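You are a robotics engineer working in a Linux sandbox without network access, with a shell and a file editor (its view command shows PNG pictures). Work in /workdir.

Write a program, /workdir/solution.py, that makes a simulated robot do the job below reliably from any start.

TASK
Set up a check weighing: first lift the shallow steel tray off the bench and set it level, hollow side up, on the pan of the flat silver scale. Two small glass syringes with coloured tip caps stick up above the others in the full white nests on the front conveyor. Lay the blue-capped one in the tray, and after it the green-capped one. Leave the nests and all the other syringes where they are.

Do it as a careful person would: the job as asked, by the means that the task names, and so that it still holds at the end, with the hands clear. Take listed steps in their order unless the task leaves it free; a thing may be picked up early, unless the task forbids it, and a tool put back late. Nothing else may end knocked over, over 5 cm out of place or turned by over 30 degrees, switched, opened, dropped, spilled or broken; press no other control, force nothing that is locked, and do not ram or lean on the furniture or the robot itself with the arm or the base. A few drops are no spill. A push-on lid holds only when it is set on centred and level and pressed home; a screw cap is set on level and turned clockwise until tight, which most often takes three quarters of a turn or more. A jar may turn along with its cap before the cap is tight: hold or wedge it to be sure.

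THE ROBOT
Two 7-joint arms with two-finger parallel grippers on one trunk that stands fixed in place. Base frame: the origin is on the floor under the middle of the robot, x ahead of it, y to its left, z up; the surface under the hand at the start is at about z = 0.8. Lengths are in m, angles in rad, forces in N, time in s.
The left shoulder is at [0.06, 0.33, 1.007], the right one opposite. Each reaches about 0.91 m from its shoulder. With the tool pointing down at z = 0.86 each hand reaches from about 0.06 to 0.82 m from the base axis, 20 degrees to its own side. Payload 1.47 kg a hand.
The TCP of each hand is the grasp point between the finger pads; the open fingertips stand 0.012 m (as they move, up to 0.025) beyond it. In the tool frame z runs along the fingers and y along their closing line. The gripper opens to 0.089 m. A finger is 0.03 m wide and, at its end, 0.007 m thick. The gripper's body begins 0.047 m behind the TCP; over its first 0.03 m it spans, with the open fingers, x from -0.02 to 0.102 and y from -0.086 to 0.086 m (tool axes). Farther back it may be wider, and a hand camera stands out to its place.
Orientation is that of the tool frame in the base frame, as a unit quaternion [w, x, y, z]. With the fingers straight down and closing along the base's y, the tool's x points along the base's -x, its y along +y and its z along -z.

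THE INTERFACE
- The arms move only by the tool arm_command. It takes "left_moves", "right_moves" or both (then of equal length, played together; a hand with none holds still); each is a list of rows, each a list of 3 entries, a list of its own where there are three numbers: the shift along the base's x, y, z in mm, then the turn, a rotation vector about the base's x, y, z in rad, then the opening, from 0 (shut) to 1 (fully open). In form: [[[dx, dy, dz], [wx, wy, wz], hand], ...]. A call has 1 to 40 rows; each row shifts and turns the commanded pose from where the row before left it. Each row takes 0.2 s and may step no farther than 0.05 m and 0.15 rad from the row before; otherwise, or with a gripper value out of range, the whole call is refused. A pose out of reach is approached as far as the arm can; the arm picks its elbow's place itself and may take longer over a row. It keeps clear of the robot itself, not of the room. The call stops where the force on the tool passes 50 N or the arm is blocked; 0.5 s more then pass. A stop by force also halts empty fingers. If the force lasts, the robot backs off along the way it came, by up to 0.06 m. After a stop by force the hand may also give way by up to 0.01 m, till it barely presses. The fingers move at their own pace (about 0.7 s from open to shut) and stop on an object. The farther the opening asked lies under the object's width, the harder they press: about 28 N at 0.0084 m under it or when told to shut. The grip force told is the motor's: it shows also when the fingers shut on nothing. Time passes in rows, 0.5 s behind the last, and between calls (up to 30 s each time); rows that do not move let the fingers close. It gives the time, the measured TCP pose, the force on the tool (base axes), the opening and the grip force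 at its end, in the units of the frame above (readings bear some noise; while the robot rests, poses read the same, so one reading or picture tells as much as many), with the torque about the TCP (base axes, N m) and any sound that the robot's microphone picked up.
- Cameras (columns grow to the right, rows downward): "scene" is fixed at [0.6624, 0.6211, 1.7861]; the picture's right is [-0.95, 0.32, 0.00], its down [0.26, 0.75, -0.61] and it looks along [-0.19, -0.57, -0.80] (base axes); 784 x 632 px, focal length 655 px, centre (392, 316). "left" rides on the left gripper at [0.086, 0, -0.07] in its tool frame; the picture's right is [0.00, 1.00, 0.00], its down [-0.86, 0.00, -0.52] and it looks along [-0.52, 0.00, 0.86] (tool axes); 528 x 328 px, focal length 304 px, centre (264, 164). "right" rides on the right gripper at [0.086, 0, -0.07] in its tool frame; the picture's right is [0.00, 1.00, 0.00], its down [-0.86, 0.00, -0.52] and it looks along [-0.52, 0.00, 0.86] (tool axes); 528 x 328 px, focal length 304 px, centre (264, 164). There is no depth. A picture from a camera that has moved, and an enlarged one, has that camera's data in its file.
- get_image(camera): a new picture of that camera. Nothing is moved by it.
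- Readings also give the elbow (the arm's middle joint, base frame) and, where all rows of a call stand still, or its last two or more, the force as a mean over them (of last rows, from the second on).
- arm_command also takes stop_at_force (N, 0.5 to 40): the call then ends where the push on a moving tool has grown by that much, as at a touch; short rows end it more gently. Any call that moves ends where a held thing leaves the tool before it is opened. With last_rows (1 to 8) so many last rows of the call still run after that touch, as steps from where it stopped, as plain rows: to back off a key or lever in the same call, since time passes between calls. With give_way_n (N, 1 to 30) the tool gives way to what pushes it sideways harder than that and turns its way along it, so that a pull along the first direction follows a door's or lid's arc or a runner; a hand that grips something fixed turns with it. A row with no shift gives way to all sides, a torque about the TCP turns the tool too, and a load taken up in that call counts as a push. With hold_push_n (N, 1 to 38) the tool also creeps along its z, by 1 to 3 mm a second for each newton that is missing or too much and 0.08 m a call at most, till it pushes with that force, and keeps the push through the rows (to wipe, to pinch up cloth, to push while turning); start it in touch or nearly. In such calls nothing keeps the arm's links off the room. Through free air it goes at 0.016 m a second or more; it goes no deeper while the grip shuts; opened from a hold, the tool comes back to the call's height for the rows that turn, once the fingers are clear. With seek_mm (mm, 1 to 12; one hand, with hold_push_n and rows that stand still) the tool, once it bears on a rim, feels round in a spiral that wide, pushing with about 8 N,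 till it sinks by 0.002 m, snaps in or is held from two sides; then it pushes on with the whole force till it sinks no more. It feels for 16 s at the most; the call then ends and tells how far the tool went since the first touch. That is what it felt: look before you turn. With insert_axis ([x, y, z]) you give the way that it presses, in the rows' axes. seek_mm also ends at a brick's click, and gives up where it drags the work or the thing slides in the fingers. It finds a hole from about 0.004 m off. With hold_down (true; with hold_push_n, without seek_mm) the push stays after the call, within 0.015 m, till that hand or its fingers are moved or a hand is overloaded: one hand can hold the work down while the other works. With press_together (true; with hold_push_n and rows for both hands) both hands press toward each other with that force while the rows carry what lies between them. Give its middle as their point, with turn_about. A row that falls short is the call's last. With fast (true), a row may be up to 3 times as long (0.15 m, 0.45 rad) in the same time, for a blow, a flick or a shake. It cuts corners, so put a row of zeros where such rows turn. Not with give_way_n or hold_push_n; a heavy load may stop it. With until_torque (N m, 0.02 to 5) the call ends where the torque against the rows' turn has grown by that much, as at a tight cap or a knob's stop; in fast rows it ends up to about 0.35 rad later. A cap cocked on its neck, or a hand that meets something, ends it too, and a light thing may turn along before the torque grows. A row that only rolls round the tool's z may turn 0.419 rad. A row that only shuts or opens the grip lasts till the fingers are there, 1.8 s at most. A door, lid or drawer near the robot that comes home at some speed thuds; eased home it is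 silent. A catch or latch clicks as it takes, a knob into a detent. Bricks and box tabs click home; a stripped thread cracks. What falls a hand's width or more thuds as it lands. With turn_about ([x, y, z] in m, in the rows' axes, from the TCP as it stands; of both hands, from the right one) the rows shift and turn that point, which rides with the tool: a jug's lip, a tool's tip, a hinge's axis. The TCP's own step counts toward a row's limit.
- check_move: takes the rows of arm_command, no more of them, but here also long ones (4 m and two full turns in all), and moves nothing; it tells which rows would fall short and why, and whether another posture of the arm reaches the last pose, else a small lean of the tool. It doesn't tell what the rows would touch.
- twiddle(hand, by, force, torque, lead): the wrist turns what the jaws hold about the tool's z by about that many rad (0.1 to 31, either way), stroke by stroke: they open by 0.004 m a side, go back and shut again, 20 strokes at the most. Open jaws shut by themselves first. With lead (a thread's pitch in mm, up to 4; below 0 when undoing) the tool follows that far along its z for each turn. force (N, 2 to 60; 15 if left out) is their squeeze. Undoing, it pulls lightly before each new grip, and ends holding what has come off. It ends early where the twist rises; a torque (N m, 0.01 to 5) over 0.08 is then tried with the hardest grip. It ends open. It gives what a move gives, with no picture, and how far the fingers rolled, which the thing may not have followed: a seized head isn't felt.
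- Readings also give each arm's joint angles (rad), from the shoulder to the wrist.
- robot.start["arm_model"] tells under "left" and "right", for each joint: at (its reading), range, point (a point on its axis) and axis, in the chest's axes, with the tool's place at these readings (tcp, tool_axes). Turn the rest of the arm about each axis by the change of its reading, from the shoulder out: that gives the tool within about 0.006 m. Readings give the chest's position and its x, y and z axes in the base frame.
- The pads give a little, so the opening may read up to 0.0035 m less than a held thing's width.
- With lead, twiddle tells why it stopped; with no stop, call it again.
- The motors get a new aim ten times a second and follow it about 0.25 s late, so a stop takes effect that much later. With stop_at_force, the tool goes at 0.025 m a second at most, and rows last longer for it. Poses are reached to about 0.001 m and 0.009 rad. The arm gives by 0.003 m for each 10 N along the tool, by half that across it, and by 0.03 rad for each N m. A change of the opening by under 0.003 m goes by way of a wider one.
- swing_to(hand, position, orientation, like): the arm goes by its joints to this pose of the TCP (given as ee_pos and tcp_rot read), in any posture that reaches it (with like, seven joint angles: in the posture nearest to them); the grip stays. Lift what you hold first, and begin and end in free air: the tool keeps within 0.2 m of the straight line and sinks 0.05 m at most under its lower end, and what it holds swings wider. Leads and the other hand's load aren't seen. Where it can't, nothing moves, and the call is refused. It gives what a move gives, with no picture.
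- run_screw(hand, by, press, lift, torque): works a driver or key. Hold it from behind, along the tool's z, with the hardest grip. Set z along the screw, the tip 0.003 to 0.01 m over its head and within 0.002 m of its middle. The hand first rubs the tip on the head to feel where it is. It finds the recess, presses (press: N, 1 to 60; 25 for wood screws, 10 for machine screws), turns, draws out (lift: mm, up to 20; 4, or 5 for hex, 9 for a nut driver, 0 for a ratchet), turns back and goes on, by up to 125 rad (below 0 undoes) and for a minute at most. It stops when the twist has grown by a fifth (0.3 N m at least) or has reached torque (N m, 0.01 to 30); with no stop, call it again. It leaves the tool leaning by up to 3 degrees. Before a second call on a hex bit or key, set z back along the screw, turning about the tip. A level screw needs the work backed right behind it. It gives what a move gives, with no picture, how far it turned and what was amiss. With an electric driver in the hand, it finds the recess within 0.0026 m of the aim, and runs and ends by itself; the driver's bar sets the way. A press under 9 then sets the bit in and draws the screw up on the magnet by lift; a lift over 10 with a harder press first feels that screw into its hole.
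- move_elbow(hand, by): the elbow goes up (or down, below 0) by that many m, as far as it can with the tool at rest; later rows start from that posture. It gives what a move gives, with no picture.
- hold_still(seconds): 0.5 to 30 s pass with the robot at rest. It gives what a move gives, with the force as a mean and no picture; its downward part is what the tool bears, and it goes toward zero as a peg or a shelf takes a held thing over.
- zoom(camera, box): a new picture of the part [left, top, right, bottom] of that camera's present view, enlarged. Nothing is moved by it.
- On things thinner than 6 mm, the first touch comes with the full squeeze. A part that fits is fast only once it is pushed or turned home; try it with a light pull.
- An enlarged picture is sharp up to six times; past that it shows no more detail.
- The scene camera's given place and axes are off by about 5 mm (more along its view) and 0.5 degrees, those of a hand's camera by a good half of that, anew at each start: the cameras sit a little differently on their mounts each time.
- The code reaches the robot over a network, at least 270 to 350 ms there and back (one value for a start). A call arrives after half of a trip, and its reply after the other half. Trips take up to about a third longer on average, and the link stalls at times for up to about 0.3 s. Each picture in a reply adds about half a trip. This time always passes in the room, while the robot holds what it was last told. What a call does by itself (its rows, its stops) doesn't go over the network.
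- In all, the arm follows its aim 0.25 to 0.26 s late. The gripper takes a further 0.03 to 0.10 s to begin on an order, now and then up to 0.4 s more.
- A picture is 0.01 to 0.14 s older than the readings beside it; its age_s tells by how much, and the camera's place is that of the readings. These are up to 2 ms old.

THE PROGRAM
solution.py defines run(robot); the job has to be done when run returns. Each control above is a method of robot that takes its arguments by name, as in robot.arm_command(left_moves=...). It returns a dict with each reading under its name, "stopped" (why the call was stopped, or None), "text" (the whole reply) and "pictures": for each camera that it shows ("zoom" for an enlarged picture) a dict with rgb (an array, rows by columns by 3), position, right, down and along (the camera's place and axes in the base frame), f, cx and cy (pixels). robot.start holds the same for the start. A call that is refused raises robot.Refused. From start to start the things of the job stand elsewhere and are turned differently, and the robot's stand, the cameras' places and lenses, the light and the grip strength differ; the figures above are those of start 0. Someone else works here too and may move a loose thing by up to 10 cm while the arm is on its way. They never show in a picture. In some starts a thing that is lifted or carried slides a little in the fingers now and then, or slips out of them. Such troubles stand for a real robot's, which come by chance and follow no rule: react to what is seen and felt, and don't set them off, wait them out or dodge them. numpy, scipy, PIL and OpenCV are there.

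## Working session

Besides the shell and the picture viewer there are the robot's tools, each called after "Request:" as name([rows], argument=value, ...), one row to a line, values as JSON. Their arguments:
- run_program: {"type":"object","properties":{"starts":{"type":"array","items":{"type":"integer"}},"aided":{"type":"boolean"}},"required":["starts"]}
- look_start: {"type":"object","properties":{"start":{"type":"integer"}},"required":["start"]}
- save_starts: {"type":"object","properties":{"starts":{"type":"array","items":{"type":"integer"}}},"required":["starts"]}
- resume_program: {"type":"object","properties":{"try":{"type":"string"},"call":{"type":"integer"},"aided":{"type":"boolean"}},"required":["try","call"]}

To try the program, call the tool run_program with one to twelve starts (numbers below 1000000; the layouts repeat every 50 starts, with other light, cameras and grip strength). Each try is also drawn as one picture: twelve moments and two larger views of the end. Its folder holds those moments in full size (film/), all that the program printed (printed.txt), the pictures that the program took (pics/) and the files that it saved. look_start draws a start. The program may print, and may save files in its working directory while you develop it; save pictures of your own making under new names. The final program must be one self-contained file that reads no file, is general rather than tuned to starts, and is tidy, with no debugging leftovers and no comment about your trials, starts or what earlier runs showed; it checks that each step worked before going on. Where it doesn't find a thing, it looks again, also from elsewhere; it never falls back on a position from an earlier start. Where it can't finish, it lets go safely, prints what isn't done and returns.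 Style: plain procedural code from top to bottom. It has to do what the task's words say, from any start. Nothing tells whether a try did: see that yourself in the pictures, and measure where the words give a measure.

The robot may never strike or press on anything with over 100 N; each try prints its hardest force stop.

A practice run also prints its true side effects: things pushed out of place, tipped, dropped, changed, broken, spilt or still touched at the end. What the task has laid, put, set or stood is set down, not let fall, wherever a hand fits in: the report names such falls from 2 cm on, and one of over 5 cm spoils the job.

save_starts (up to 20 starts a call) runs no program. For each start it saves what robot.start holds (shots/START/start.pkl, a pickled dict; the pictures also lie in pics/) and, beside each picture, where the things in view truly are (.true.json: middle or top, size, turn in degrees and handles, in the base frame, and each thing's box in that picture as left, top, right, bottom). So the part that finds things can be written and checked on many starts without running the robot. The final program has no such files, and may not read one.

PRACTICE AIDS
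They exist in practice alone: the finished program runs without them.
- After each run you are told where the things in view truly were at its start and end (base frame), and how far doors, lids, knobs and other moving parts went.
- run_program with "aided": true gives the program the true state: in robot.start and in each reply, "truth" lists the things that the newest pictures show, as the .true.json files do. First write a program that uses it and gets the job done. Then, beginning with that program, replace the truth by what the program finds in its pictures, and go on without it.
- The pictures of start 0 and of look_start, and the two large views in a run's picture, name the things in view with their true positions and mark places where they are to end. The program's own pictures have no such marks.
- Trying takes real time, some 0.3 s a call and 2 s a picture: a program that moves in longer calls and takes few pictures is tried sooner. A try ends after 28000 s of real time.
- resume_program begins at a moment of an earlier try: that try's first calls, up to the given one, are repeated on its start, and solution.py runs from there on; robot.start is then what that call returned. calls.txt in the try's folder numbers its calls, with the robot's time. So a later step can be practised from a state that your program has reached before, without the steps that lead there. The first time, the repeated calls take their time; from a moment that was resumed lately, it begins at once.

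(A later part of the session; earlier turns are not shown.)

```bash
cd /workdir && wc -l dev/main.py && cat dev/main.py
```

```text
745 dev/main.py
"""Sets the steel tray on the scale's pan, then lays the blue-capped and the green-capped syringe in it."""
import cv2
import numpy as np
from scipy.optimize import least_squares
from scipy.spatial.transform import Rotation

# Sizes of the things, in m.
BENCH_Z = 0.8
CONVEYOR_Z = 0.9
TRAY_HALF = np.array([0.085, 0.055])
TRAY_RIM = 0.017
SCALE_Z = BENCH_Z + 0.018
SCALE_HALF = np.array([0.11, 0.085])
DISPLAY_SIZE = np.array([0.059, 0.0235])
DISPLAY_TO_BUTTON, DISPLAY_TO_MIDDLE, DISPLAY_TO_PAN = 0.055, 0.086, 0.104
CAP_LENGTH, CAP_WIDTH = 0.0205, 0.0094

# The robot.
SIDE = {'left': 1, 'right': -1}
OTHER = {'left': 'right', 'right': 'left'}
SHOULDER = np.array([0.06, 0.33])
DOWN = np.diag([-1.0, 1.0, -1.0])
UP = np.array([0.0, 0.0, 1.0])
CAMERA_PLACE = np.array([0.086, 0.0, -0.07])
CAMERA_ALONG = np.array([-0.52, 0.0, 0.86])
FULL_OPENING = 0.089
FINGERTIP = np.array([0.0, 0.0, 0.025])
FINGER_CORNER = np.array([-0.015, 0.0, 0.025])


# ---------------------------------------------------------------- geometry

def about(axis, degrees):
    return Rotation.from_euler(axis, degrees, degrees=True).as_matrix()


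def tool_axes(yaw, lean=0.0):
    """Fingers down, turned by yaw about the vertical; a lean over 0 draws the fingertips back."""
    return about('z', yaw) @ about('y', lean) @ DOWN


def heading(vector):
    return np.degrees(np.arctan2(vector[1], vector[0]))


def slope(axes):
    return np.degrees(np.arccos(min(axes[2, 2], 1.0)))


def project(pic, points):
    offset = np.asarray(points) - pic['position']
    depth = np.maximum(offset @ pic['along'], 1e-3)
    return np.stack([pic['cx'] - 0.5 + pic['f'] * (offset @ pic['right']) / depth,
                     pic['cy'] - 0.5 + pic['f'] * (offset @ pic['down']) / depth], -1)


def rays(pic, pixels):
    uv = (np.asarray(pixels) + 0.5 - [pic['cx'], pic['cy']]) / pic['f']
    way = pic['along'] + uv[..., :1] * pic['right'] + uv[..., 1:] * pic['down']
    return way / np.linalg.norm(way, axis=-1, keepdims=True)


def sample(pic, image, points):
    """The image's values at a 2-D array of points in the room; NaN where they are out of view."""
    return cv2.remap(image, project(pic, points).astype(np.float32), None, cv2.INTER_LINEAR, borderValue=np.nan)


def level_grid(pic, z, step):
    """A square of points at height z around the place where the camera looks."""
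    height = pic['position'][2] - z
    middle = pic['position'] - pic['along'] * height / pic['along'][2]
    x, y = np.meshgrid(*[np.arange(-0.85 * height, 0.85 * height, step)] * 2)
    return middle + np.stack([x, y, np.zeros_like(x)], -1)


# ---------------------------------------------------------------- pictures

def fingers_in(pic):
    """Mask of the pixels that the hand's own fingers may cover."""
    place, axes, width = pic['tool']
    tip = 0.026 if width < 0.06 else 0.014
    covered = np.zeros(pic['rgb'].shape[:2], np.uint8)
    for side in (1, -1):
        corners = [[x, side * (width / 2 + y), z] for x in (-0.016, 0.016)
                   for y, z in ((-0.002, tip), (0.009, tip), (-0.002, -0.04), (0.028, -0.025))]
        outline = project(pic, place + np.array(corners) @ axes.T).astype(np.int32)
        cv2.fillConvexPoly(covered, cv2.convexHull(outline), 1)
    return covered > 0


def brightness(pic):
    """Log brightness, NaN on the fingers."""
    return np.where(fingers_in(pic), np.float32('nan'), np.log(pic['rgb'].astype(np.float32).mean(2) + 8))


def balanced(pic):
    """Red, green and blue with the colour cast taken out."""
    rgb = pic['rgb'].astype(np.float32)
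    some = rgb.reshape(-1, 3)[::7] + 1
    cast = np.median(some / some.mean(1, keepdims=True), 0)
    return np.moveaxis(rgb / cast + 8, 2, 0)


def camera_shift(images, focal, centre):
    """How far a hand camera sits from its nominal place (right, down, along), from its open fingers."""
    grey = np.max([image.astype(np.float32).mean(2) for image in images], 0)
    dark, bright = np.percentile(grey[-60:], 10), np.median(grey[190:290])
    mask = (cv2.resize(grey, None, fx=4, fy=4) < dark + 0.4 * (bright - dark)).astype(np.uint8)
    mask[:len(mask) // 2] = 0
    boxes = cv2.connectedComponentsWithStats(cv2.morphologyEx(mask, cv2.MORPH_OPEN, np.ones((9, 9))))[2][1:] / 4
    on_left = boxes[:, 0] + boxes[:, 2] / 2 < centre[0]
    if on_left.all() or not on_left.any():
        return None
    left, right = (part[np.argmax(part[:, 4])] for part in (boxes[on_left], boxes[~on_left]))
    inner = np.array([left[0] + left[2], right[0]])
    depth = focal * FULL_OPENING / max(inner[1] - inner[0], 1)
    along = 0.1193 - depth
    shift = np.array([(centre[0] - inner.mean()) * depth / focal,
                      0.0195 - ((left[1] + right[1]) / 2 - centre[1]) * (0.108 - along) / focal, along])
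    return shift if abs(left[1] - right[1]) < 5 and np.all(np.abs(shift) < [0.007, 0.007, 0.016]) else None


# ---------------------------------------------------------------- the scale

def button_near(grey, pixel):
    """The middle of the black disc near a pixel of a picture with 1 mm to the pixel, or None."""
    corner = np.round(pixel).astype(int) - 18
    patch = grey[corner[1]:corner[1] + 37, corner[0]:corner[0] + 37]
    if patch.shape != (37, 37) or np.isnan(patch).any():
        return None
    radius = np.hypot(*np.mgrid[-12:13, -12:13])
    face, surround = (radius > 4) & (radius < 8), (radius > 9.5) & (radius < 12.5)
    kernel = (surround / surround.sum() - face / face.sum()).astype(np.float32)
    _, contrast, _, at = cv2.minMaxLoc(cv2.matchTemplate(patch, kernel, cv2.TM_CCORR))
    return corner + at + 12 if contrast > 0.45 else None


def scale_in(pic):
    """Finds the scale by its pale green display and the tare button at one end of that."""
    step = 0.001
    grid = level_grid(pic, SCALE_Z, step)
    red, green, blue = np.log(balanced(pic))
    tint = sample(pic, cv2.GaussianBlur(green - (red + blue) / 2, (0, 0), 1), grid)
    grey = sample(pic, brightness(pic), grid)
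    for level in (0.04, 0.03, 0.055, 0.02):
        mask = cv2.morphologyEx((tint > level).astype(np.uint8), cv2.MORPH_CLOSE, np.ones((7, 7)))
        mask = cv2.morphologyEx(mask, cv2.MORPH_OPEN, np.ones((3, 3)))
        for outline in cv2.findContours(mask, cv2.RETR_EXTERNAL, cv2.CHAIN_APPROX_SIMPLE)[0]:
            middle, size, angle = cv2.minAreaRect(outline)
            if np.abs(np.sort(size)[::-1] * step - DISPLAY_SIZE).max() > 0.006:
                continue
            aside = about('z', angle + 90 * (size[0] < size[1]))[:2, 0] * DISPLAY_TO_BUTTON / step
            buttons = [at for at in (button_near(grey, middle + way * aside) for way in (1, -1)) if at is not None]
            if len(buttons) == 1:
                display, button = (grid[0, 0] + np.append(at, 0) * step for at in (middle, buttons[0]))
                axes = about('z', heading(button - display) + 90)
                return {'pan': display + DISPLAY_TO_PAN * axes[:, 0], 'axes': axes, 'button': button,
                        'middle': display + DISPLAY_TO_MIDDLE * axes[:, 0]}
    return None


# ---------------------------------------------------------------- the tray

def guess_tray(pic):
    """The places where four dark lines best form the tray's walls."""
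    step = 0.002
    grid = level_grid(pic, BENCH_Z + 0.016, step)
    grey = sample(pic, brightness(pic), grid)
    seen = cv2.erode(np.isfinite(grey).astype(np.uint8), np.ones((3, 3)))
    grey = cv2.GaussianBlur(np.nan_to_num(grey), (0, 0), 0.8)
    ridge = np.minimum(cv2.morphologyEx(grey, cv2.MORPH_BLACKHAT, np.ones((9, 9))), 0.4) * seen
    ridge = ridge.astype(np.float32)
    size = int(np.hypot(*ridge.shape))
    half_long, half_short = np.round((TRAY_HALF - 0.003) / step).astype(int)
    guesses = []
    for yaw in range(0, 180, 3):
        warp = cv2.getRotationMatrix2D((ridge.shape[1] / 2, ridge.shape[0] / 2), yaw, 1)
        warp[:, 2] += (size - np.array(ridge.shape[::-1])) / 2
        turned = cv2.warpAffine(ridge, warp, (size, size))
        walls = []
        for axis, box, offset in ((0, (2 * half_long - 11, 1), half_short), (1, (1, 2 * half_short - 11), half_long)):
            line = cv2.blur(turned, box)
            line = line - np.maximum(np.roll(line, 6, axis), np.roll(line, -6, axis))
            line = cv2.dilate(line, np.ones((5, 1) if axis == 0 else (1, 5)))
            walls += [np.roll(line, offset, axis), np.roll(line, -offset, axis)]
        _, score, _, at = cv2.minMaxLoc(cv2.blur(np.min(walls, 0) + np.mean(walls, 0), (5, 5)))
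        spot = cv2.invertAffineTransform(warp) @ np.append(at, 1)
        guesses.append((score, yaw, grid[0, 0] + np.append(spot, 0) * step))
    score, yaw, rim = max(guesses, key=lambda guess: guess[0])
    return {'rim': rim, 'axes': about('z', yaw), 'score': score}


def rim_marks(pic, grey, tray, reach):
    """For short stretches of the rim, the sight line along which its outer edge shows (or None)."""
    step = 0.0004
    shifts = np.arange(-reach, reach + step / 2, step)
    across = np.arange(-reach - 0.008, reach + 0.006, step)
    marks = []
    for wall, (axis, sign) in enumerate(((0, 1), (0, -1), (1, 1), (1, -1))):
        outward, lengthwise = sign * np.eye(3)[axis], np.eye(3)[1 - axis]
        span = TRAY_HALF[1 - axis] - 0.019
        for at in np.linspace(-span, span, 7 + 4 * axis):
            spot = outward * TRAY_HALF[axis] + lengthwise * at
            strip = spot + across[:, None, None] * outward + np.linspace(-0.005, 0.005, 9)[:, None] * lengthwise
            profile = sample(pic, grey, tray['rim'] + strip @ tray['axes'].T).mean(1)
            eye = (pic['position'] - tray['rim']) @ tray['axes'] - spot
            slant = eye @ outward / eye[2]
            bands = (-np.clip(0.0058 - 0.006 * slant, 0.0048, 0.008), -0.003), (-0.0024, -0.0002), (0.0006, 0.004)
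            inside, bead, outside = (np.mean([np.interp(shifts + t, across, profile) for t in np.linspace(*band, 7)], 0)
                                     for band in bands)
            share = np.interp(slant, (0, 0.15, 0.6), (0, 0.4, 1))
            contrast = bead - (1 - share) * inside - share * outside
            if np.isfinite(contrast).mean() < 0.7:
                continue
            best = np.nanargmax(contrast)
            edge = tray['rim'] + tray['axes'] @ (spot + shifts[best] * outward)
            marks.append((wall, spot, lengthwise, edge - pic['position'] if contrast[best] > 0.1 else None))
    return marks


def fit_tray(pic, guess):
    """Fits the rim's pose near a guess; None if the picture does not bear it out."""
    grey = brightness(pic)

    def posed(change):
        return {'rim': guess['rim'] + change[:3], 'axes': Rotation.from_rotvec(change[3:]).as_matrix() @ guess['axes']}

    def misses(change):
        tray = posed(change)
        normals = np.cross(sights, ways @ tray['axes'].T)
        normals /= np.linalg.norm(normals, axis=1, keepdims=True)
        return np.sum((tray['rim'] + spots @ tray['axes'].T - pic['position']) * normals, 1) * 1000

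    def costs(change):
        return np.append(misses(change), change * [20, 20, 60 * stiffness, 8 * stiffness, 8 * stiffness, 2])

    change = np.zeros(6)
    for reach, stiffness in ((0.012, 8), (0.008, 1), (0.004, 1)):
        marks = rim_marks(pic, grey, posed(change), reach)
        found = [mark for mark in marks if mark[3] is not None]
        if len(found) < 10:
            return None
        walls, spots, ways, sights = (np.array(column) for column in zip(*found))
        change = least_squares(costs, change, loss='soft_l1', f_scale=0.5, x_scale=[0.001] * 3 + [0.01] * 3).x
    good = np.abs(misses(change)) < 1.2
    walls_seen = np.sum(np.bincount(walls[good], minlength=4) >= 2)
    if good.sum() < max(10, 0.65 * len(marks)) or walls_seen < 3:
        return None
    return dict(posed(change), support=good.sum(), total=len(marks))


def tray_stayed(pic, tray):
    """Whether the part of the rim that shows in a close view is where it was."""
    marks = rim_marks(pic, brightness(pic), tray, 0.0045)
    return len(marks) >= 5 and np.mean([mark[3] is not None for mark in marks]) > 0.75


# ---------------------------------------------------------------- the caps

def colour_mask(pic, colour):
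    red, green, blue = balanced(pic)
    if colour == 'blue':
        return (blue > 1.12 * green) & (green > 0.95 * red) & (red < 0.72 * blue)
    return (green > 1.1 * blue) & (red < 0.77 * green)


def cap_sightings(pic, colour):
    """The compact patches of a colour, each with its middle and its spread in pixels."""
    mask = cv2.morphologyEx(colour_mask(pic, colour).astype(np.uint8), cv2.MORPH_CLOSE, np.ones((3, 3)))
    _, labels, boxes, middles = cv2.connectedComponentsWithStats(mask)
    cut_off = np.pad(fingers_in(pic)[1:-1, 1:-1], 1, constant_values=True)
    sightings = []
    for label in set(np.nonzero(boxes[:, 4] >= 20)[0]) - set(labels[cut_off]) - {0}:
        spread = np.cov(np.nonzero(labels == label)[::-1])
        if boxes[label, 4] > 8.5 * np.sqrt(max(np.linalg.det(spread), 0)):
            sightings.append({'pic': pic, 'pixel': middles[label], 'spread': spread})
    return sightings


def cap_from(sightings):
    """The cap's middle and axis from several sightings; None if they do not agree on a thing of its size."""
    eyes = np.array([seen['pic']['position'] for seen in sightings])
    ways = np.array([rays(seen['pic'], seen['pixel']) for seen in sightings])
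    across = np.eye(3) - ways[:, :, None] * ways[:, None, :]
    middle = np.linalg.lstsq(np.vstack(across), np.einsum('nij,nj->ni', across, eyes).ravel(), rcond=None)[0]
    ranges = np.sum((middle - eyes) * ways, 1)
    misses = np.linalg.norm(np.einsum('nij,nj->ni', across, middle - eyes), axis=1)
    if ranges.min() < 0.05 or np.any(misses > 0.0015 + 0.006 * ranges):
        return None

    def misfit(axis):
        total = 0
        for seen in sightings:
            pic = seen['pic']
            scale = (project(pic, middle + np.eye(3) * 0.001) - project(pic, middle)).T / 0.001
            model = scale @ (CAP_WIDTH ** 2 * np.eye(3) + (CAP_LENGTH ** 2 - CAP_WIDTH ** 2) * np.outer(axis, axis))
            ratios = np.linalg.eigvals(np.linalg.solve(model @ scale.T / 12, seen['spread'])).real
            total += np.sum(np.log(np.maximum(ratios, 1e-6)) ** 2)
        return np.sqrt(total / len(sightings))

    axis = min([UP] + [about('z', yaw)[:, 0] for yaw in range(0, 180, 3)], key=misfit)
    if misfit(axis) > 0.9:
        return None
    return {'middle': middle, 'axis': axis, 'standing': axis[2] > 0.5, 'misfit': misfit(axis)}


# ---------------------------------------------------------------- moving and looking

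ARMS = {}


def note(reply):
    for hand, arm in ARMS.items():
        w, x, y, z = reply[hand + '_tcp_rot']
        arm.update(place=np.array(reply[hand + '_ee_pos']), axes=Rotation.from_quat([x, y, z, w]).as_matrix(),
                   width=reply[hand + '_grip_width'])
< truncated lines 319-412 >
...d]['parked']:
        unpark(robot, hand)
    reach = np.linalg.norm(target[:2] - SHOULDER * [1, SIDE[hand]])
    turned, lean = (np.interp(reach, (0.37, 0.65), (45, 125)), 31) if target[2] < CONVEYOR_Z else (20, -22)
    axes = tool_axes(azimuth(hand, target) + turned * SIDE[hand], lean)
    move(robot, hand, target - axes @ (distance * CAMERA_ALONG + CAMERA_PLACE), axes, 0 if holds(hand) else 1)
    return look(robot, hand)


def stereo_view(robot, hand, target, distance):
    """Two pictures of a place from side by side."""
    first = view(robot, hand, target, distance)
    move_by(robot, hand, 0.07 * SIDE[hand] * first['right'])
    return first, look(robot, hand)


def on_bench(x, y):
    return np.array([x, y, SCALE_Z])


def hand_for(spot):
    return 'left' if spot[1] > 0 else 'right'


# ---------------------------------------------------------------- the tray onto the scale

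def find_scale(robot, hand):
    for x, y in ((0.34, -0.15), (0.27, -0.08), (0.4, -0.25), (0.34, 0.15), (0.5, 0.0)):
        scale = scale_in(view(robot, hand, on_bench(x, y), 0.33))
        if scale:
            return scale
    return None


def find_tray(robot, hand, near):
    """The tray's pose once it lies still, and a picture of it from above."""
    places = [] if near is None else [(on_bench(*near[:2]), 0.3)]
    places += [(on_bench(x, y), 0.42) for x, y in ((0.39, 0.17), (0.48, 0.0), (0.33, -0.15), (0.45, 0.33), (0.3, 0.2))]
    for target, distance in places:
        pic = view(robot, hand, target, distance)
        for _ in range(5):
            guess = guess_tray(pic)
            if guess['score'] < 0.1:
                break
            if distance > 0.35 or np.linalg.norm((guess['rim'] - target)[:2]) > 0.03:
                target, distance = on_bench(*guess['rim'][:2]), 0.3
                pic = view(robot, hand, target, distance)
                continue
            tray = fit_tray(pic, guess)
            if tray is None:
                break
            pic = look(robot, hand)
            again = fit_tray(pic, tray)
            if again and np.linalg.norm((again['rim'] - tray['rim'])[:2]) < 0.002:
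                return again, pic
    return None, pic


def on_pan(tray, scale):
    offset = tray['rim'] - scale['pan'] - TRAY_RIM * UP
    return (np.linalg.norm(offset[:2]) < 0.012 and abs(offset[2]) < 0.008 and slope(tray['axes']) < 3.5
            and abs(tray['axes'][:, 0] @ scale['axes'][:, 0]) < 0.2)


def obstacles(pic, scale, tray):
    """Points of the coloured things, the tare button and, beside a tray on the bench, the scale."""
    grid = level_grid(pic, BENCH_Z + 0.03, 0.004)
    colours = balanced(pic)
    vivid = sample(pic, (1 - colours.min(0) / colours.max(0)).astype(np.float32), grid) > 0.35
    points = [grid[cv2.erode(vivid.astype(np.uint8), np.ones((2, 2))) > 0], [scale['button']]]
    if tray['rim'][2] < SCALE_Z + TRAY_RIM - 0.005:
        x, y = np.meshgrid(*(np.linspace(-half, half, 25) for half in SCALE_HALF))
        points.append(scale['middle'] + np.stack([x, y, 0 * x], -1).reshape(-1, 3) @ scale['axes'].T)
    return np.vstack(points)


def grip_tray(robot, hand, tray, in_the_way):
    """Pinches the long wall that has more room beside it; adds a place that proves blocked to in_the_way."""
    def room(outward):
        outer_finger = tray['rim'] + (TRAY_HALF[1] + 0.02) * outward
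        clearance = np.linalg.norm((np.vstack(in_the_way) - outer_finger)[:, :2], axis=1).min()
        return min(clearance, 0.05) + 0.004 * (SIDE[hand] * outward[1] - outward[0])

    lengthwise, crosswise, upward = (tray['axes'] if slope(tray['axes']) > 3.5
                                     else about('z', heading(tray['axes'][:, 0]))).T
    outward = max((crosswise, -crosswise), key=room)
    wall = tray['rim'] + (TRAY_HALF[1] - 0.002) * outward
    way = np.sign(lengthwise @ about('z', yaw_along(hand, wall, lengthwise))[:, 0])
    axes = np.column_stack([way * lengthwise, way * crosswise, upward]) @ DOWN
    place = wall + 0.0135 * upward

    arrived = move(robot, hand, place + 0.11 * upward, axes, 0.4)
    for height in (0.03, 0.0):
        if not arrived or not tray_stayed(look(robot, hand), tray):
            break
        arrived = move(robot, hand, place + height * upward, axes, step=0.005, touch=3)
    else:
        if not arrived and (ARMS[hand]['place'] - place) @ upward < 0.004:
            arrived = move_by(robot, hand, 0.002 * upward)
        if arrived and tray_stayed(look(robot, hand), tray):
            move_by(robot, hand, 0 * UP, opening=0)
            if holds(hand) and ARMS[hand]['width'] < 0.007:
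                return True
            move_by(robot, hand, 0 * UP, opening=0.3)
    if not arrived:
        in_the_way.append(wall + 0.02 * outward)
    move_by(robot, hand, max(0.96 - ARMS[hand]['place'][2], 0) * UP, step=0.02)
    return False


def carry_tray(robot, hand, tray, scale):
    """Carries the tray low to the pan; gives where it was last and whether it was set down there."""
    arm = ARMS[hand]
    place, gripped = arm['aim']
    middle = gripped.T @ (tray['rim'] - place)
    above = scale['pan'] + (TRAY_RIM + 0.025) * UP
    way = [(np.append(tray['rim'][:2], above[2]), gripped),
           (np.array([above[0], tray['rim'][1], above[2]]), tool_axes(heading(gripped[:, 1]) - 90)),
           (above, tool_axes(heading(scale['axes'][:, 0]) + 90 * SIDE[hand]))]

    def follow(poses):
        return all(move(robot, hand, spot - axes @ middle, axes, step=0.015, turn=0.08) and holds(hand)
                   for spot, axes in poses)

    done = follow(way) and lower(robot, hand, 0.036)
    if not done and holds(hand):
        move_by(robot, hand, max(above[2] - (arm['place'] + arm['axes'] @ middle)[2], 0) * UP)
        follow(way[1::-1])
        lower(robot, hand, 0.06)
    last = arm['place'] + arm['axes'] @ middle
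    let_go(robot, hand)
    return last, done


def set_tray(robot, hand, scale, near):
    """Brings the tray onto the pan and keeps scale up to date; gives the tray's pose there, or None."""
    blocked, slipped = [], False
    for _ in range(12):
        tray, pic = find_tray(robot, hand, near)
        if tray is None:
            return None
        near = tray['rim']
        if np.linalg.norm(near - scale['pan']) < 0.05:
            scale.update(scale_in(pic) or find_scale(robot, hand) or {})
        if on_pan(tray, scale) and not slipped:
            return tray
        in_the_way = [obstacles(pic, scale, tray)] + blocked
        if grip_tray(robot, hand, tray, in_the_way):
            near, done = carry_tray(robot, hand, tray, scale)
            slipped = not done
        blocked = in_the_way[1:]
    return None


# ---------------------------------------------------------------- the syringes into the tray

def cap_in(pictures, colour):
    first, second = (cap_sightings(pic, colour) for pic in pictures)
    caps = [cap_from([one, other]) for one in first for other in second]
    caps = [cap for cap in caps if cap and BENCH_Z - 0.015 < cap['middle'][2] < 0.96 and cap['middle'][0] < 0.93]
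    return min(caps, key=lambda cap: cap['misfit'], default=None)


def find_cap(robot, colour, hand, near):
    """Looks near a place, then along the conveyor, then over the bench; gives the cap and the hand that saw it."""
    places = []
    if near is not None:
        places += [(hand, np.array([near[0] + 0.08, near[1], 0.92]), 0.36)] if near[0] > 0.62 else []
        places += [(hand, on_bench(min(near[0], 0.58), near[1]), 0.3)]
    for x, y, z, distance in ((0.84, 0.2, 0.92, 0.43), (0.54, 0.18, SCALE_Z, 0.36), (0.34, 0.18, SCALE_Z, 0.36),
                              (0.84, 0.05, 0.92, 0.36), (0.84, 0.36, 0.92, 0.36), (0.45, 0.02, SCALE_Z, 0.3)):
        places += [(each, np.array([x, y * SIDE[each], z]), distance) for each in (hand, OTHER[hand])]
    for hand, target, distance in places:
        cap = cap_in(stereo_view(robot, hand, target, distance), colour)
        if cap:
            return cap, hand
    return None, hand


def in_tray(cap, tray):
    spot = (cap['middle'] - tray['rim']) @ tray['axes']
    return not cap['standing'] and np.all(np.abs(spot[:2]) < TRAY_HALF - 0.005) and -0.022 < spot[2] < -0.003


def sighting_of(pic, colour, middle):
    """The sighting of the cap close to where it is expected, if there is one."""
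    def miss(seen):
        return np.linalg.norm(np.cross(middle - pic['position'], rays(pic, seen['pixel'])))

    seen = min(cap_sightings(pic, colour), key=miss, default=None)
    return seen if seen and miss(seen) < 0.012 else None


def grip_syringe(robot, hand, colour, cap):
    """Takes a standing syringe by its barrel from the front, a lying one by its cap from above."""
    middle = cap['middle']
    if cap['standing']:
        yaw = azimuth(hand, middle) + 25 * SIDE[hand]
        axes, opening = tool_axes(yaw, -35), 0.4
        offset = about('z', yaw) @ [0.011, 0, 0.027] - axes @ FINGER_CORNER
        way_in = np.array([[-0.06, 0.05, 0.06], [-0.06, -0.05, 0.06], [-0.035, 0, 0.01]])
    else:
        yaw = yaw_along(hand, middle, cap['axis'])
        axes, opening = tool_axes(yaw), 0.25
        offset = 0.021 * UP
        way_in = np.array([[0, 0.04, 0.12], [0, -0.04, 0.12], [0, 0, 0.03]])
    way_in = way_in @ about('z', yaw).T
    way_out = (way_in[0] + way_in[1]) / 2

    sightings = []
    for stand_off in way_in:
        feel = {'step': 0.005, 'touch': 3} if len(sightings) == 2 and not cap['standing'] else {'step': 0.025}
        arrived = move(robot, hand, middle + offset + stand_off, axes, opening, **feel)
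        sightings.append(sighting_of(look(robot, hand), colour, middle))
        if not arrived or sightings[-1] is None:
            break
        if len(sightings) > 1:
            closer = cap_from(sightings)
            if closer is None or closer['standing'] != cap['standing']:
                break
            middle = closer['middle']
    else:
        if cap['standing']:
            arrived = move(robot, hand, middle + offset, axes, step=0.015)
        else:
            move(robot, hand, middle + offset - 0.005 * UP, axes, step=0.003, touch=2)
            move_by(robot, hand, 0.001 * UP)
            arrived = ARMS[hand]['place'][2] < (middle + offset)[2] + 0.004
        if arrived:
            move_by(robot, hand, 0 * UP, opening=0.18)
            move_by(robot, hand, 0 * UP, opening=0)
            if 0.006 < ARMS[hand]['width'] < 0.013:
                return True
            move_by(robot, hand, 0 * UP, opening=opening)
    if len(sightings) == 3:
        move(robot, hand, middle + offset + way_out, step=0.02)
    return False


def free_lane(tray, laid, hand):
    """The line along the tray, on one side of its middle, that keeps farthest from the syringes in it."""
    def room(lane):
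        gaps = [np.linalg.norm((cap['middle'] + along * cap['axis'] - lane)[:2])
                for cap in laid for along in np.linspace(-0.055, 0.055, 12)]
        return min(gaps, default=SIDE[hand] * lane[0])

    floor = tray['rim'] - (TRAY_RIM - 0.001) * UP
    return max((floor + 0.019 * sign * tray['axes'][:, 1] for sign in (1, -1)), key=room)


def lay_syringe(robot, hand, stood, tray, scale, laid):
    """Carries the held syringe to the tray and lays it along it; keeps tray up to date."""
    arm, side = ARMS[hand], SIDE[hand]
    height = max(arm['place'][2] + 0.02, 0.94)
    move_by(robot, hand, (height - arm['place'][2]) * UP, step=0.01)
    for _ in range(3):
        lengthwise = tray['axes'][:, 0] * np.sign(side * tray['axes'][1, 0])
        axes = tool_axes(heading(lengthwise), 47 if stood else 0)
        lane = free_lane(tray, laid, hand)
        place = lane + 0.035 * lengthwise - axes @ FINGER_CORNER if stood else lane - axes @ FINGERTIP
        toward = (arm['place'] - place)[:2]
        via = np.append(place[:2] + toward * min(0.14 / np.linalg.norm(toward), 0.5), height)
        if holds(hand):
            move(robot, hand, via, tool_axes(45 * side), step=0.025)
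        if holds(hand):
            move(robot, hand, place + 0.04 * UP, axes, step=0.025)
        if not holds(hand):
            move_by(robot, hand, 0.04 * UP)
            return
        if tray_stayed(look(robot, hand), tray):
            break
        tray.update(set_tray(robot, OTHER[hand], scale, tray['rim']) or {})
        park(robot, OTHER[hand])
    if arm['parked']:
        move(robot, hand, place + 0.04 * UP, axes, step=0.025)
    lower(robot, hand, 0.07)
    let_go(robot, hand)


def put_syringe(robot, colour, hand, near, tray, scale, laid):
    """Brings one syringe into the tray; gives its cap's pose there, or None."""
    for _ in range(8):
        cap, hand = find_cap(robot, colour, hand, near)
        if cap is None or in_tray(cap, tray):
            return cap
        near = cap['middle']
        if grip_syringe(robot, hand, colour, cap):
            lay_syringe(robot, hand, cap['standing'], tray, scale, laid)
            near = ARMS[hand]['place']
    return None


# ---------------------------------------------------------------- the job

def do_job(robot):
    """Gives what is not done, or None."""
    scale = find_scale(robot, 'left')
    if scale is None:
        return 'the scale was not found, so the tray and both syringes are where they were'
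    near = None
    for _ in range(2):
        tray = set_tray(robot, 'left', scale, near)
        if tray is None:
            return 'the tray is not on the pan, and the syringes are not laid in it'
        laid = []
        for colour, hand, rest in (('blue', 'right', ', and so is the green-capped one'), ('green', 'left', '')):
            cap = put_syringe(robot, colour, hand, near, tray, scale, laid)
            if cap is None:
                return f'the {colour}-capped syringe is missing from the tray{rest}'
            laid.append(cap)
        near = tray['rim']
        pictures = stereo_view(robot, 'left', on_bench(*near[:2]), 0.3)
        tray = fit_tray(pictures[0], tray)
        caps = [cap_in(pictures, colour) for colour in ('blue', 'green')]
        if tray and on_pan(tray, scale) and all(cap and in_tray(cap, tray) for cap in caps):
            return None
    return 'the last look did not show the tray on the pan with both syringes in it'


def run(robot):
    for hand in SIDE:
        ARMS[hand] = {'opening': 1, 'parked': False, 'camera_shift': np.zeros(3),
                      'open_views': [robot.start['pictures'][hand]['rgb']]}
    note(robot.start)
    for arm in ARMS.values():
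        arm['aim'] = (arm['place'], arm['axes'])
    try:
        undone = do_job(robot)
    except robot.Refused as refusal:
        undone = f'the job was broken off, as a call was refused ({refusal})'
    for hand, arm in ARMS.items():
        if holds(hand):
            lower(robot, hand, arm['place'][2] - BENCH_Z)
            let_go(robot, hand)
        park(robot, hand)
    print(f'Not done: {undone}.' if undone else 'Done: the tray is on the pan with both syringes in it.')
```

```bash
cd /workdir && cat dev/spy.py && cat dev/rep.py && sed -n 55,100p runs/010_start5/log.txt
```

```text
# ---- development wrapper (not part of the final program) ----
import pickle as _pk, sys as _sys, traceback as _tb
class _Spy:
    def __init__(s, robot):
        s.r=robot; s.start=robot.start; s.Refused=robot.Refused; s.log=[]; s.last=robot.start; s.n=0; s.h='left'; s.truth=robot.start.get('truth')
    def __getattr__(s, name):
        f=getattr(s.r,name)
        def call(**k):
            fr=_sys._getframe(1); st=[]
            while fr and fr.f_code.co_name not in('run','<module>'):
                st.append('%s:%d'%(fr.f_code.co_name,fr.f_lineno)); fr=fr.f_back
            try: r=f(**k)
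            except s.r.Refused as e:
                print('  #',name,'REFUSED',e); raise
            s.n+=1
            if 'left_ee_pos' in r: s.last=r
            if r.get('pictures'):
                s.truth=r.get('truth')
                T={t['name']:t for t in (r.get('truth') or []) if t['name'] in('steel tray','check scale','blue capped syringe','green capped syringe')}
                for cam,p in r['pictures'].items():
                    q=dict(p); q['rgb']=cv2.imencode('.png',p['rgb'])[1]
                    s.log.append(dict(n=s.n,cam=k.get('camera'),zoom=cam=='zoom',pic=q,truth=T,stack=st,read={a:b for a,b in s.last.items() if a.startswith(('left_','right_'))}))
                print('  #%d %s %s %s'%(s.n,name,k.get('camera'),'<'.join(st[1:3])),' | '.join('%s %s %s %s'%(n[:5],t['centre'],t['yaw'],t['tilt']) for n,t in T.items() if n!='check scale' or t['yaw']!=-90))
            elif 'left_ee_pos' in r:
                h=k.get('hand') or ('left' if 'left_moves' in k else 'right' if 'right_moves' in k else s.h); s.h=h
                ex=[l[:150] for l in r['text'].split('\n') if not l.startswith(('left_','right_','time_s','chest','left joints','right joints'))]
                print('  #%d %.1fs %s %s %s'%(s.n,r['time_s'],name[:5],h[0],'<'.join(st[1:3])),r[h+'_ee_pos'],'F',r[h+'_wrist_force'],'w',r[h+'_grip_width'],r[h+'_grasp_force'],'q',[round(x,1) for x in r[h+'_joint angles']],'el %.2f'%r[h+'_elbow'][2],*ex)
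            return r
        return call
_run=run
def run(robot):
    s=_Spy(robot)
    import builtins as _b
    f=open('log.txt','w'); said=[]
    def _p(*a,**k):
        _b.print(*a,file=f,**k); f.flush()
        if not str(a[0]).startswith(('  #','[')): said.append(' '.join(map(str,a))[:110])
    globals()['print']=_p
    try: _run(s)
    finally:
        _pk.dump(s.log,open('log.pkl','wb'))
        del globals()['print']
        print(' / '.join(said)[-500:])
import sys,glob,re,collections
for r in sorted(glob.glob('/workdir/runs/'+sys.argv[1])):
    L=open(r+'/log.txt').read().split('\n'); c=collections.Counter(); odd=[]
    for l in L:
        if 'REFUSED' in l or 'out of reach' in l or 'left the tool' in l or 'blocked' in l or ('stopped' in l and 'set_down' not in l) or 'short' in l:
            odd.append(re.sub(r' F \[.*? el ',' el ',l)[:210])
    last=[l for l in L if ' | ' in l][-1]
    print(r.split('/')[-1],len(L),L[-2][:60],'|',re.sub(r'.*?steel','',last))
    for o in odd[:int(sys.argv[2]) if len(sys.argv)>2 else 6]: print('     ',o)
  #55 96.1s arm_c r lay_syringe:673<put_syringe:697 [0.4992, -0.1963, 0.985] F [-0.1, -0.5, 0.2] w 0.0105 25.0 q [0.4, -0.0, -0.1, 2.0, -0.0, 1.1, -2.1] el 1.30
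  #56 99.0s arm_c r lay_syringe:675<put_syringe:697 [0.3586, -0.1922, 0.8858] F [0.2, -0.1, -0.1] w 0.0105 25.1 q [0.4, -0.3, -0.4, 2.8, 0.9, 0.9, -2.2] el 1.30
  #57 get_image right lay_syringe:679<put_syringe:697 steel [0.378, -0.149, 0.827] 91.0 0 | blue  [0.358, -0.177, 0.866] -177.0 82 | green [0.741, 0.134, 0.948] -90.0 0
  #58 103.4s arm_c r move_by:354<lower:363 [0.3595, -0.1914, 0.85] F [0.6, 0.3, 0.2] w 0.0105 25.0 q [0.4, -0.2, -0.4, 2.8, 1.0, 0.9, -2.4] el 1.31 stopped in row 15 (right hand): the force on the tool changed by as much as was asked; the commanded pose now lies on the row's line, as far along as 
  #59 105.0s arm_c r move_by:354<let_go:368 [0.3583, -0.1922, 0.8512] F [0.1, -0.4, -0.7] w 0.0223 0.1 q [0.4, -0.2, -0.4, 2.8, 1.0, 0.9, -2.4] el 1.30
  #60 107.0s arm_c r move_by:354<let_go:369 [0.3565, -0.1906, 0.9313] F [-1.0, 0.4, -0.7] w 0.0223 0.0 q [0.3, -0.5, -0.4, 2.7, 0.8, 1.0, -2.1] el 1.29
  #61 110.3s arm_c r view:415<stereo_view:421 [0.3904, -0.2027, 1.0163] F [0.3, 0.5, 0.1] w 0.0891 0.0 q [0.5, -0.0, -0.3, 1.9, 0.3, 1.7, -2.6] el 1.30
  #62 get_image right view:416<stereo_view:421 steel [0.378, -0.149, 0.827] 90.0 0 | blue  [0.359, -0.177, 0.828] -178.0 86 | green [0.741, 0.134, 0.948] -90.0 0
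  #63 112.3s arm_c r move_by:354<stereo_view:422 [0.367, -0.2691, 1.0137] F [0.1, 0.8, 0.7] w 0.0891 0.1 q [0.5, -0.1, -0.4, 2.1, 0.2, 1.7, -2.7] el 1.30
  #64 get_image right stereo_view:423<find_cap:583 steel [0.378, -0.149, 0.827] 90.0 0 | blue  [0.359, -0.177, 0.828] -178.0 86 | green [0.741, 0.134, 0.948] -90.0 0
  #65 114.0s arm_c r move_by:354<park:376 [0.3693, -0.2692, 1.0404] F [-0.2, -0.1, -0.3] w 0.0891 0.0 q [0.5, -0.1, -0.4, 2.0, 0.2, 1.8, -2.7] el 1.30
  #66 115.9s arm_c r park:377<view:409 [0.3973, -0.433, 1.122] F [-0.2, -0.6, 0.3] w 0.0891 0.0 q [0.3, -0.5, -0.5, 2.0, -0.2, 1.6, -2.8] el 1.29
  #67 117.4s swing l view:411<stereo_view:421 [0.5505, 0.2187, 1.1192] F [1.0, -0.2, 0.7] w 0.0885 0.0 q [0.4, -0.0, -0.2, 1.7, -0.1, 1.3, -2.7] el 1.30
  #68 118.9s arm_c l view:415<stereo_view:421 [0.6036, 0.154, 1.151] F [0.6, -1.0, 0.5] w 0.0885 0.0 q [0.5, 0.1, -0.1, 1.6, -0.2, 1.2, -2.5] el 1.30
  #69 get_image left view:416<stereo_view:421 steel [0.378, -0.149, 0.827] 90.0 0 | blue  [0.359, -0.177, 0.828] -178.0 86 | green [0.741, 0.134, 0.948] -90.0 0
  #70 121.4s arm_c l move_by:354<stereo_view:422 [0.5942, 0.2236, 1.1469] F [-0.1, -0.9, -1.0] w 0.0885 0.1 q [0.4, -0.0, -0.2, 1.7, -0.2, 1.1, -2.6] el 1.30
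  #71 get_image left stereo_view:423<find_cap:583 steel [0.378, -0.149, 0.827] 90.0 0 | blue  [0.359, -0.177, 0.828] -178.0 86 | green [0.741, 0.134, 0.948] -90.0 0
  #72 124.1s arm_c l grip_syringe:622<put_syringe:696 [0.656, 0.1745, 1.026] F [0.3, -0.4, 0.5] w 0.036 0.0 q [0.4, 0.1, -0.1, 1.9, -0.5, 0.6, -2.4] el 1.29
  #73 get_image left grip_syringe:623<put_syringe:696 steel [0.378, -0.149, 0.827] 90.0 0 | blue  [0.359, -0.177, 0.828] -178.0 86 | green [0.741, 0.134, 0.948] -90.0 0
  #74 126.3s arm_c l grip_syringe:622<put_syringe:696 [0.6693, 0.0776, 1.0271] F [0.6, 0.0, 0.6] w 0.036 0.1 q [0.6, 0.3, -0.2, 1.7, -0.5, 0.7, -2.2] el 1.27
  #75 get_image left grip_syringe:623<put_syringe:696 steel [0.378, -0.149, 0.827] 90.0 0 | blue  [0.359, -0.177, 0.828] -178.0 86 | green [0.741, 0.134, 0.948] -90.0 0
  #76 129.2s arm_c l view:415<stereo_view:421 [0.6373, 0.1144, 1.1008] F [-0.6, 1.2, 0.5] w 0.0887 0.0 q [0.5, 0.2, -0.1, 1.5, -0.2, 1.1, -2.6] el 1.29
  #77 get_image left view:416<stereo_view:421 steel [0.378, -0.149, 0.827] 90.0 0 | blue  [0.359, -0.177, 0.828] -178.0 86 | green [0.741, 0.134, 0.948] -90.0 0
  #78 131.9s arm_c l move_by:354<stereo_view:422 [0.629, 0.1841, 1.1039] F [-0.5, -0.6, 0.2] w 0.0887 0.1 q [0.4, 0.1, -0.1, 1.7, -0.2, 1.0, -2.7] el 1.29
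  #79 get_image left stereo_view:423<find_cap:583 steel [0.378, -0.149, 0.827] 90.0 0 | blue  [0.359, -0.177, 0.828] -178.0 86 | green [0.741, 0.134, 0.948] -90.0 0
  #80 134.2s arm_c l grip_syringe:622<put_syringe:696 [0.6542, 0.1714, 1.0283] F [0.0, 0.2, -0.4] w 0.0353 0.1 q [0.4, 0.1, -0.1, 1.9, -0.5, 0.6, -2.3] el 1.29
  #81 get_image left grip_syringe:623<put_syringe:696 steel [0.378, -0.149, 0.827] 90.0 0 | blue  [0.359, -0.177, 0.828] -178.0 86 | green [0.741, 0.134, 0.948] -90.0 0
  #82 136.7s arm_c l grip_syringe:622<put_syringe:696 [0.6688, 0.0725, 1.0274] F [-0.4, 0.1, 0.8] w 0.0353 0.1 q [0.5, 0.3, -0.1, 1.7, -0.5, 0.7, -2.2] el 1.27
  #83 get_image left grip_syringe:623<put_syringe:696 steel [0.378, -0.149, 0.827] 90.0 0 | blue  [0.359, -0.177, 0.828] -178.0 86 | green [0.741, 0.134, 0.948] -90.0 0
  #84 139.0s arm_c l grip_syringe:622<put_syringe:696 [0.687, 0.1243, 0.9772] F [0.6, -0.2, 0.2] w 0.0353 0.1 q [0.5, 0.3, -0.1, 1.8, -0.5, 0.5, -2.2] el 1.27
  #85 get_image left grip_syringe:623<put_syringe:696 steel [0.378, -0.149, 0.827] 90.0 0 | blue  [0.359, -0.177, 0.828] -178.0 86 | green [0.741, 0.134, 0.948] -90.0 0
  #86 141.0s arm_c l grip_syringe:633<put_syringe:696 [0.7226, 0.1313, 0.9665] F [0.3, 0.2, -0.7] w 0.0353 0.0 q [0.4, 0.4, -0.1, 1.7, -0.5, 0.5, -2.3] el 1.25
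  #87 142.3s arm_c l move_by:354<grip_syringe:639 [0.7222, 0.1317, 0.9653] F [0.7, 0.2, 0.4] w 0.0164 0.0 q [0.4, 0.4, -0.1, 1.7, -0.5, 0.5, -2.3] el 1.25
  #88 143.6s arm_c l move_by:354<grip_syringe:640 [0.7222, 0.1317, 0.9654] F [0.5, 0.1, 0.3] w 0.0109 25.4 q [0.4, 0.4, -0.1, 1.7, -0.5, 0.5, -2.3] el 1.25
  #89 145.1s arm_c l move_by:354<lay_syringe:664 [0.7224, 0.1313, 0.9866] F [0.8, -0.2, 0.1] w 0.0109 25.6 q [0.4, 0.4, -0.1, 1.7, -0.4, 0.6, -2.3] el 1.25
  #90 148.3s arm_c l lay_syringe:673<put_syringe:697 [0.5073, -0.0248, 0.9892] F [-0.3, 0.4, 0.1] w 0.0109 24.8 q [0.6, 0.3, 0.1, 1.6, -0.0, 1.3, -1.7] el 1.27
  #91 151.1s arm_c l lay_syringe:675<put_syringe:697 [0.3953, -0.107, 0.8852] F [-0.2, 0.7, -0.4] w 0.0109 25.1 q [0.5, 0.2, 0.3, 2.3, 1.5, 0.5, -2.0] el 1.28
  #92 get_image left lay_syringe:679<put_syringe:697 steel [0.378, -0.149, 0.827] 90.0 0 | blue  [0.359, -0.177, 0.828] -178.0 86 | green [0.395, -0.122, 0.865] -1.0 82
  #93 155.4s arm_c l move_by:354<lower:363 [0.3951, -0.1068, 0.8512] F [-0.7, 0.0, -0.7] w 0.0109 25.1 q [0.6, 0.3, 0.2, 2.2, 1.6, 0.5, -2.2] el 1.28 stopped in row 14 (left hand): the force on the tool changed by as much as was asked; the commanded pose now lies on the row's line, as far along as t
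  #94 156.9s arm_c l move_by:354<let_go:368 [0.3953, -0.1069, 0.8524] F [0.3, 0.0, 0.0] w 0.0224 0.2 q [0.6, 0.3, 0.2, 2.2, 1.6, 0.5, -2.2] el 1.28
  #95 159.0s arm_c l move_by:354<let_go:369 [0.3954, -0.106, 0.932] F [0.6, 0.2, 0.1] w 0.0224 0.1 q [0.6, 0.1, 0.2, 2.3, 1.3, 0.5, -1.8] el 1.30
  #96 161.5s arm_c l view:415<stereo_view:421 [0.4217, -0.0801, 1.0151] F [0.4, 0.2, -0.4] w 0.089 0.1 q [0.5, 0.3, 0.2, 1.6, 0.5, 1.4, -1.9] el 1.28
  #97 get_image left view:416<stereo_view:421 steel [0.378, -0.149, 0.827] 90.0 0 | blue  [0.359, -0.177, 0.828] -178.0 86 | green [0.395, -0.122, 0.828] -1.0 86
  #98 163.6s arm_c l move_by:354<stereo_view:422 [0.3747, -0.0305, 1.0167] F [-0.6, -0.4, 0.5] w 0.089 0.1 q [0.5, 0.1, 0.1, 1.9, 0.5, 1.3, -1.9] el 1.29
  #99 get_image left stereo_view:423<find_cap:583 steel [0.378, -0.149, 0.827] 90.0 0 | blue  [0.359, -0.177, 0.828] -178.0 86 | green [0.395, -0.122, 0.828] -1.0 86
  #100 166.5s arm_c l view:415<stereo_view:421 [0.4018, -0.1223, 1.0158] F [0.1, 0.0, -0.8] w 0.089 0.0 q [0.5, 0.3, 0.2, 1.6, 0.5, 1.3, -1.7] el 1.27
```

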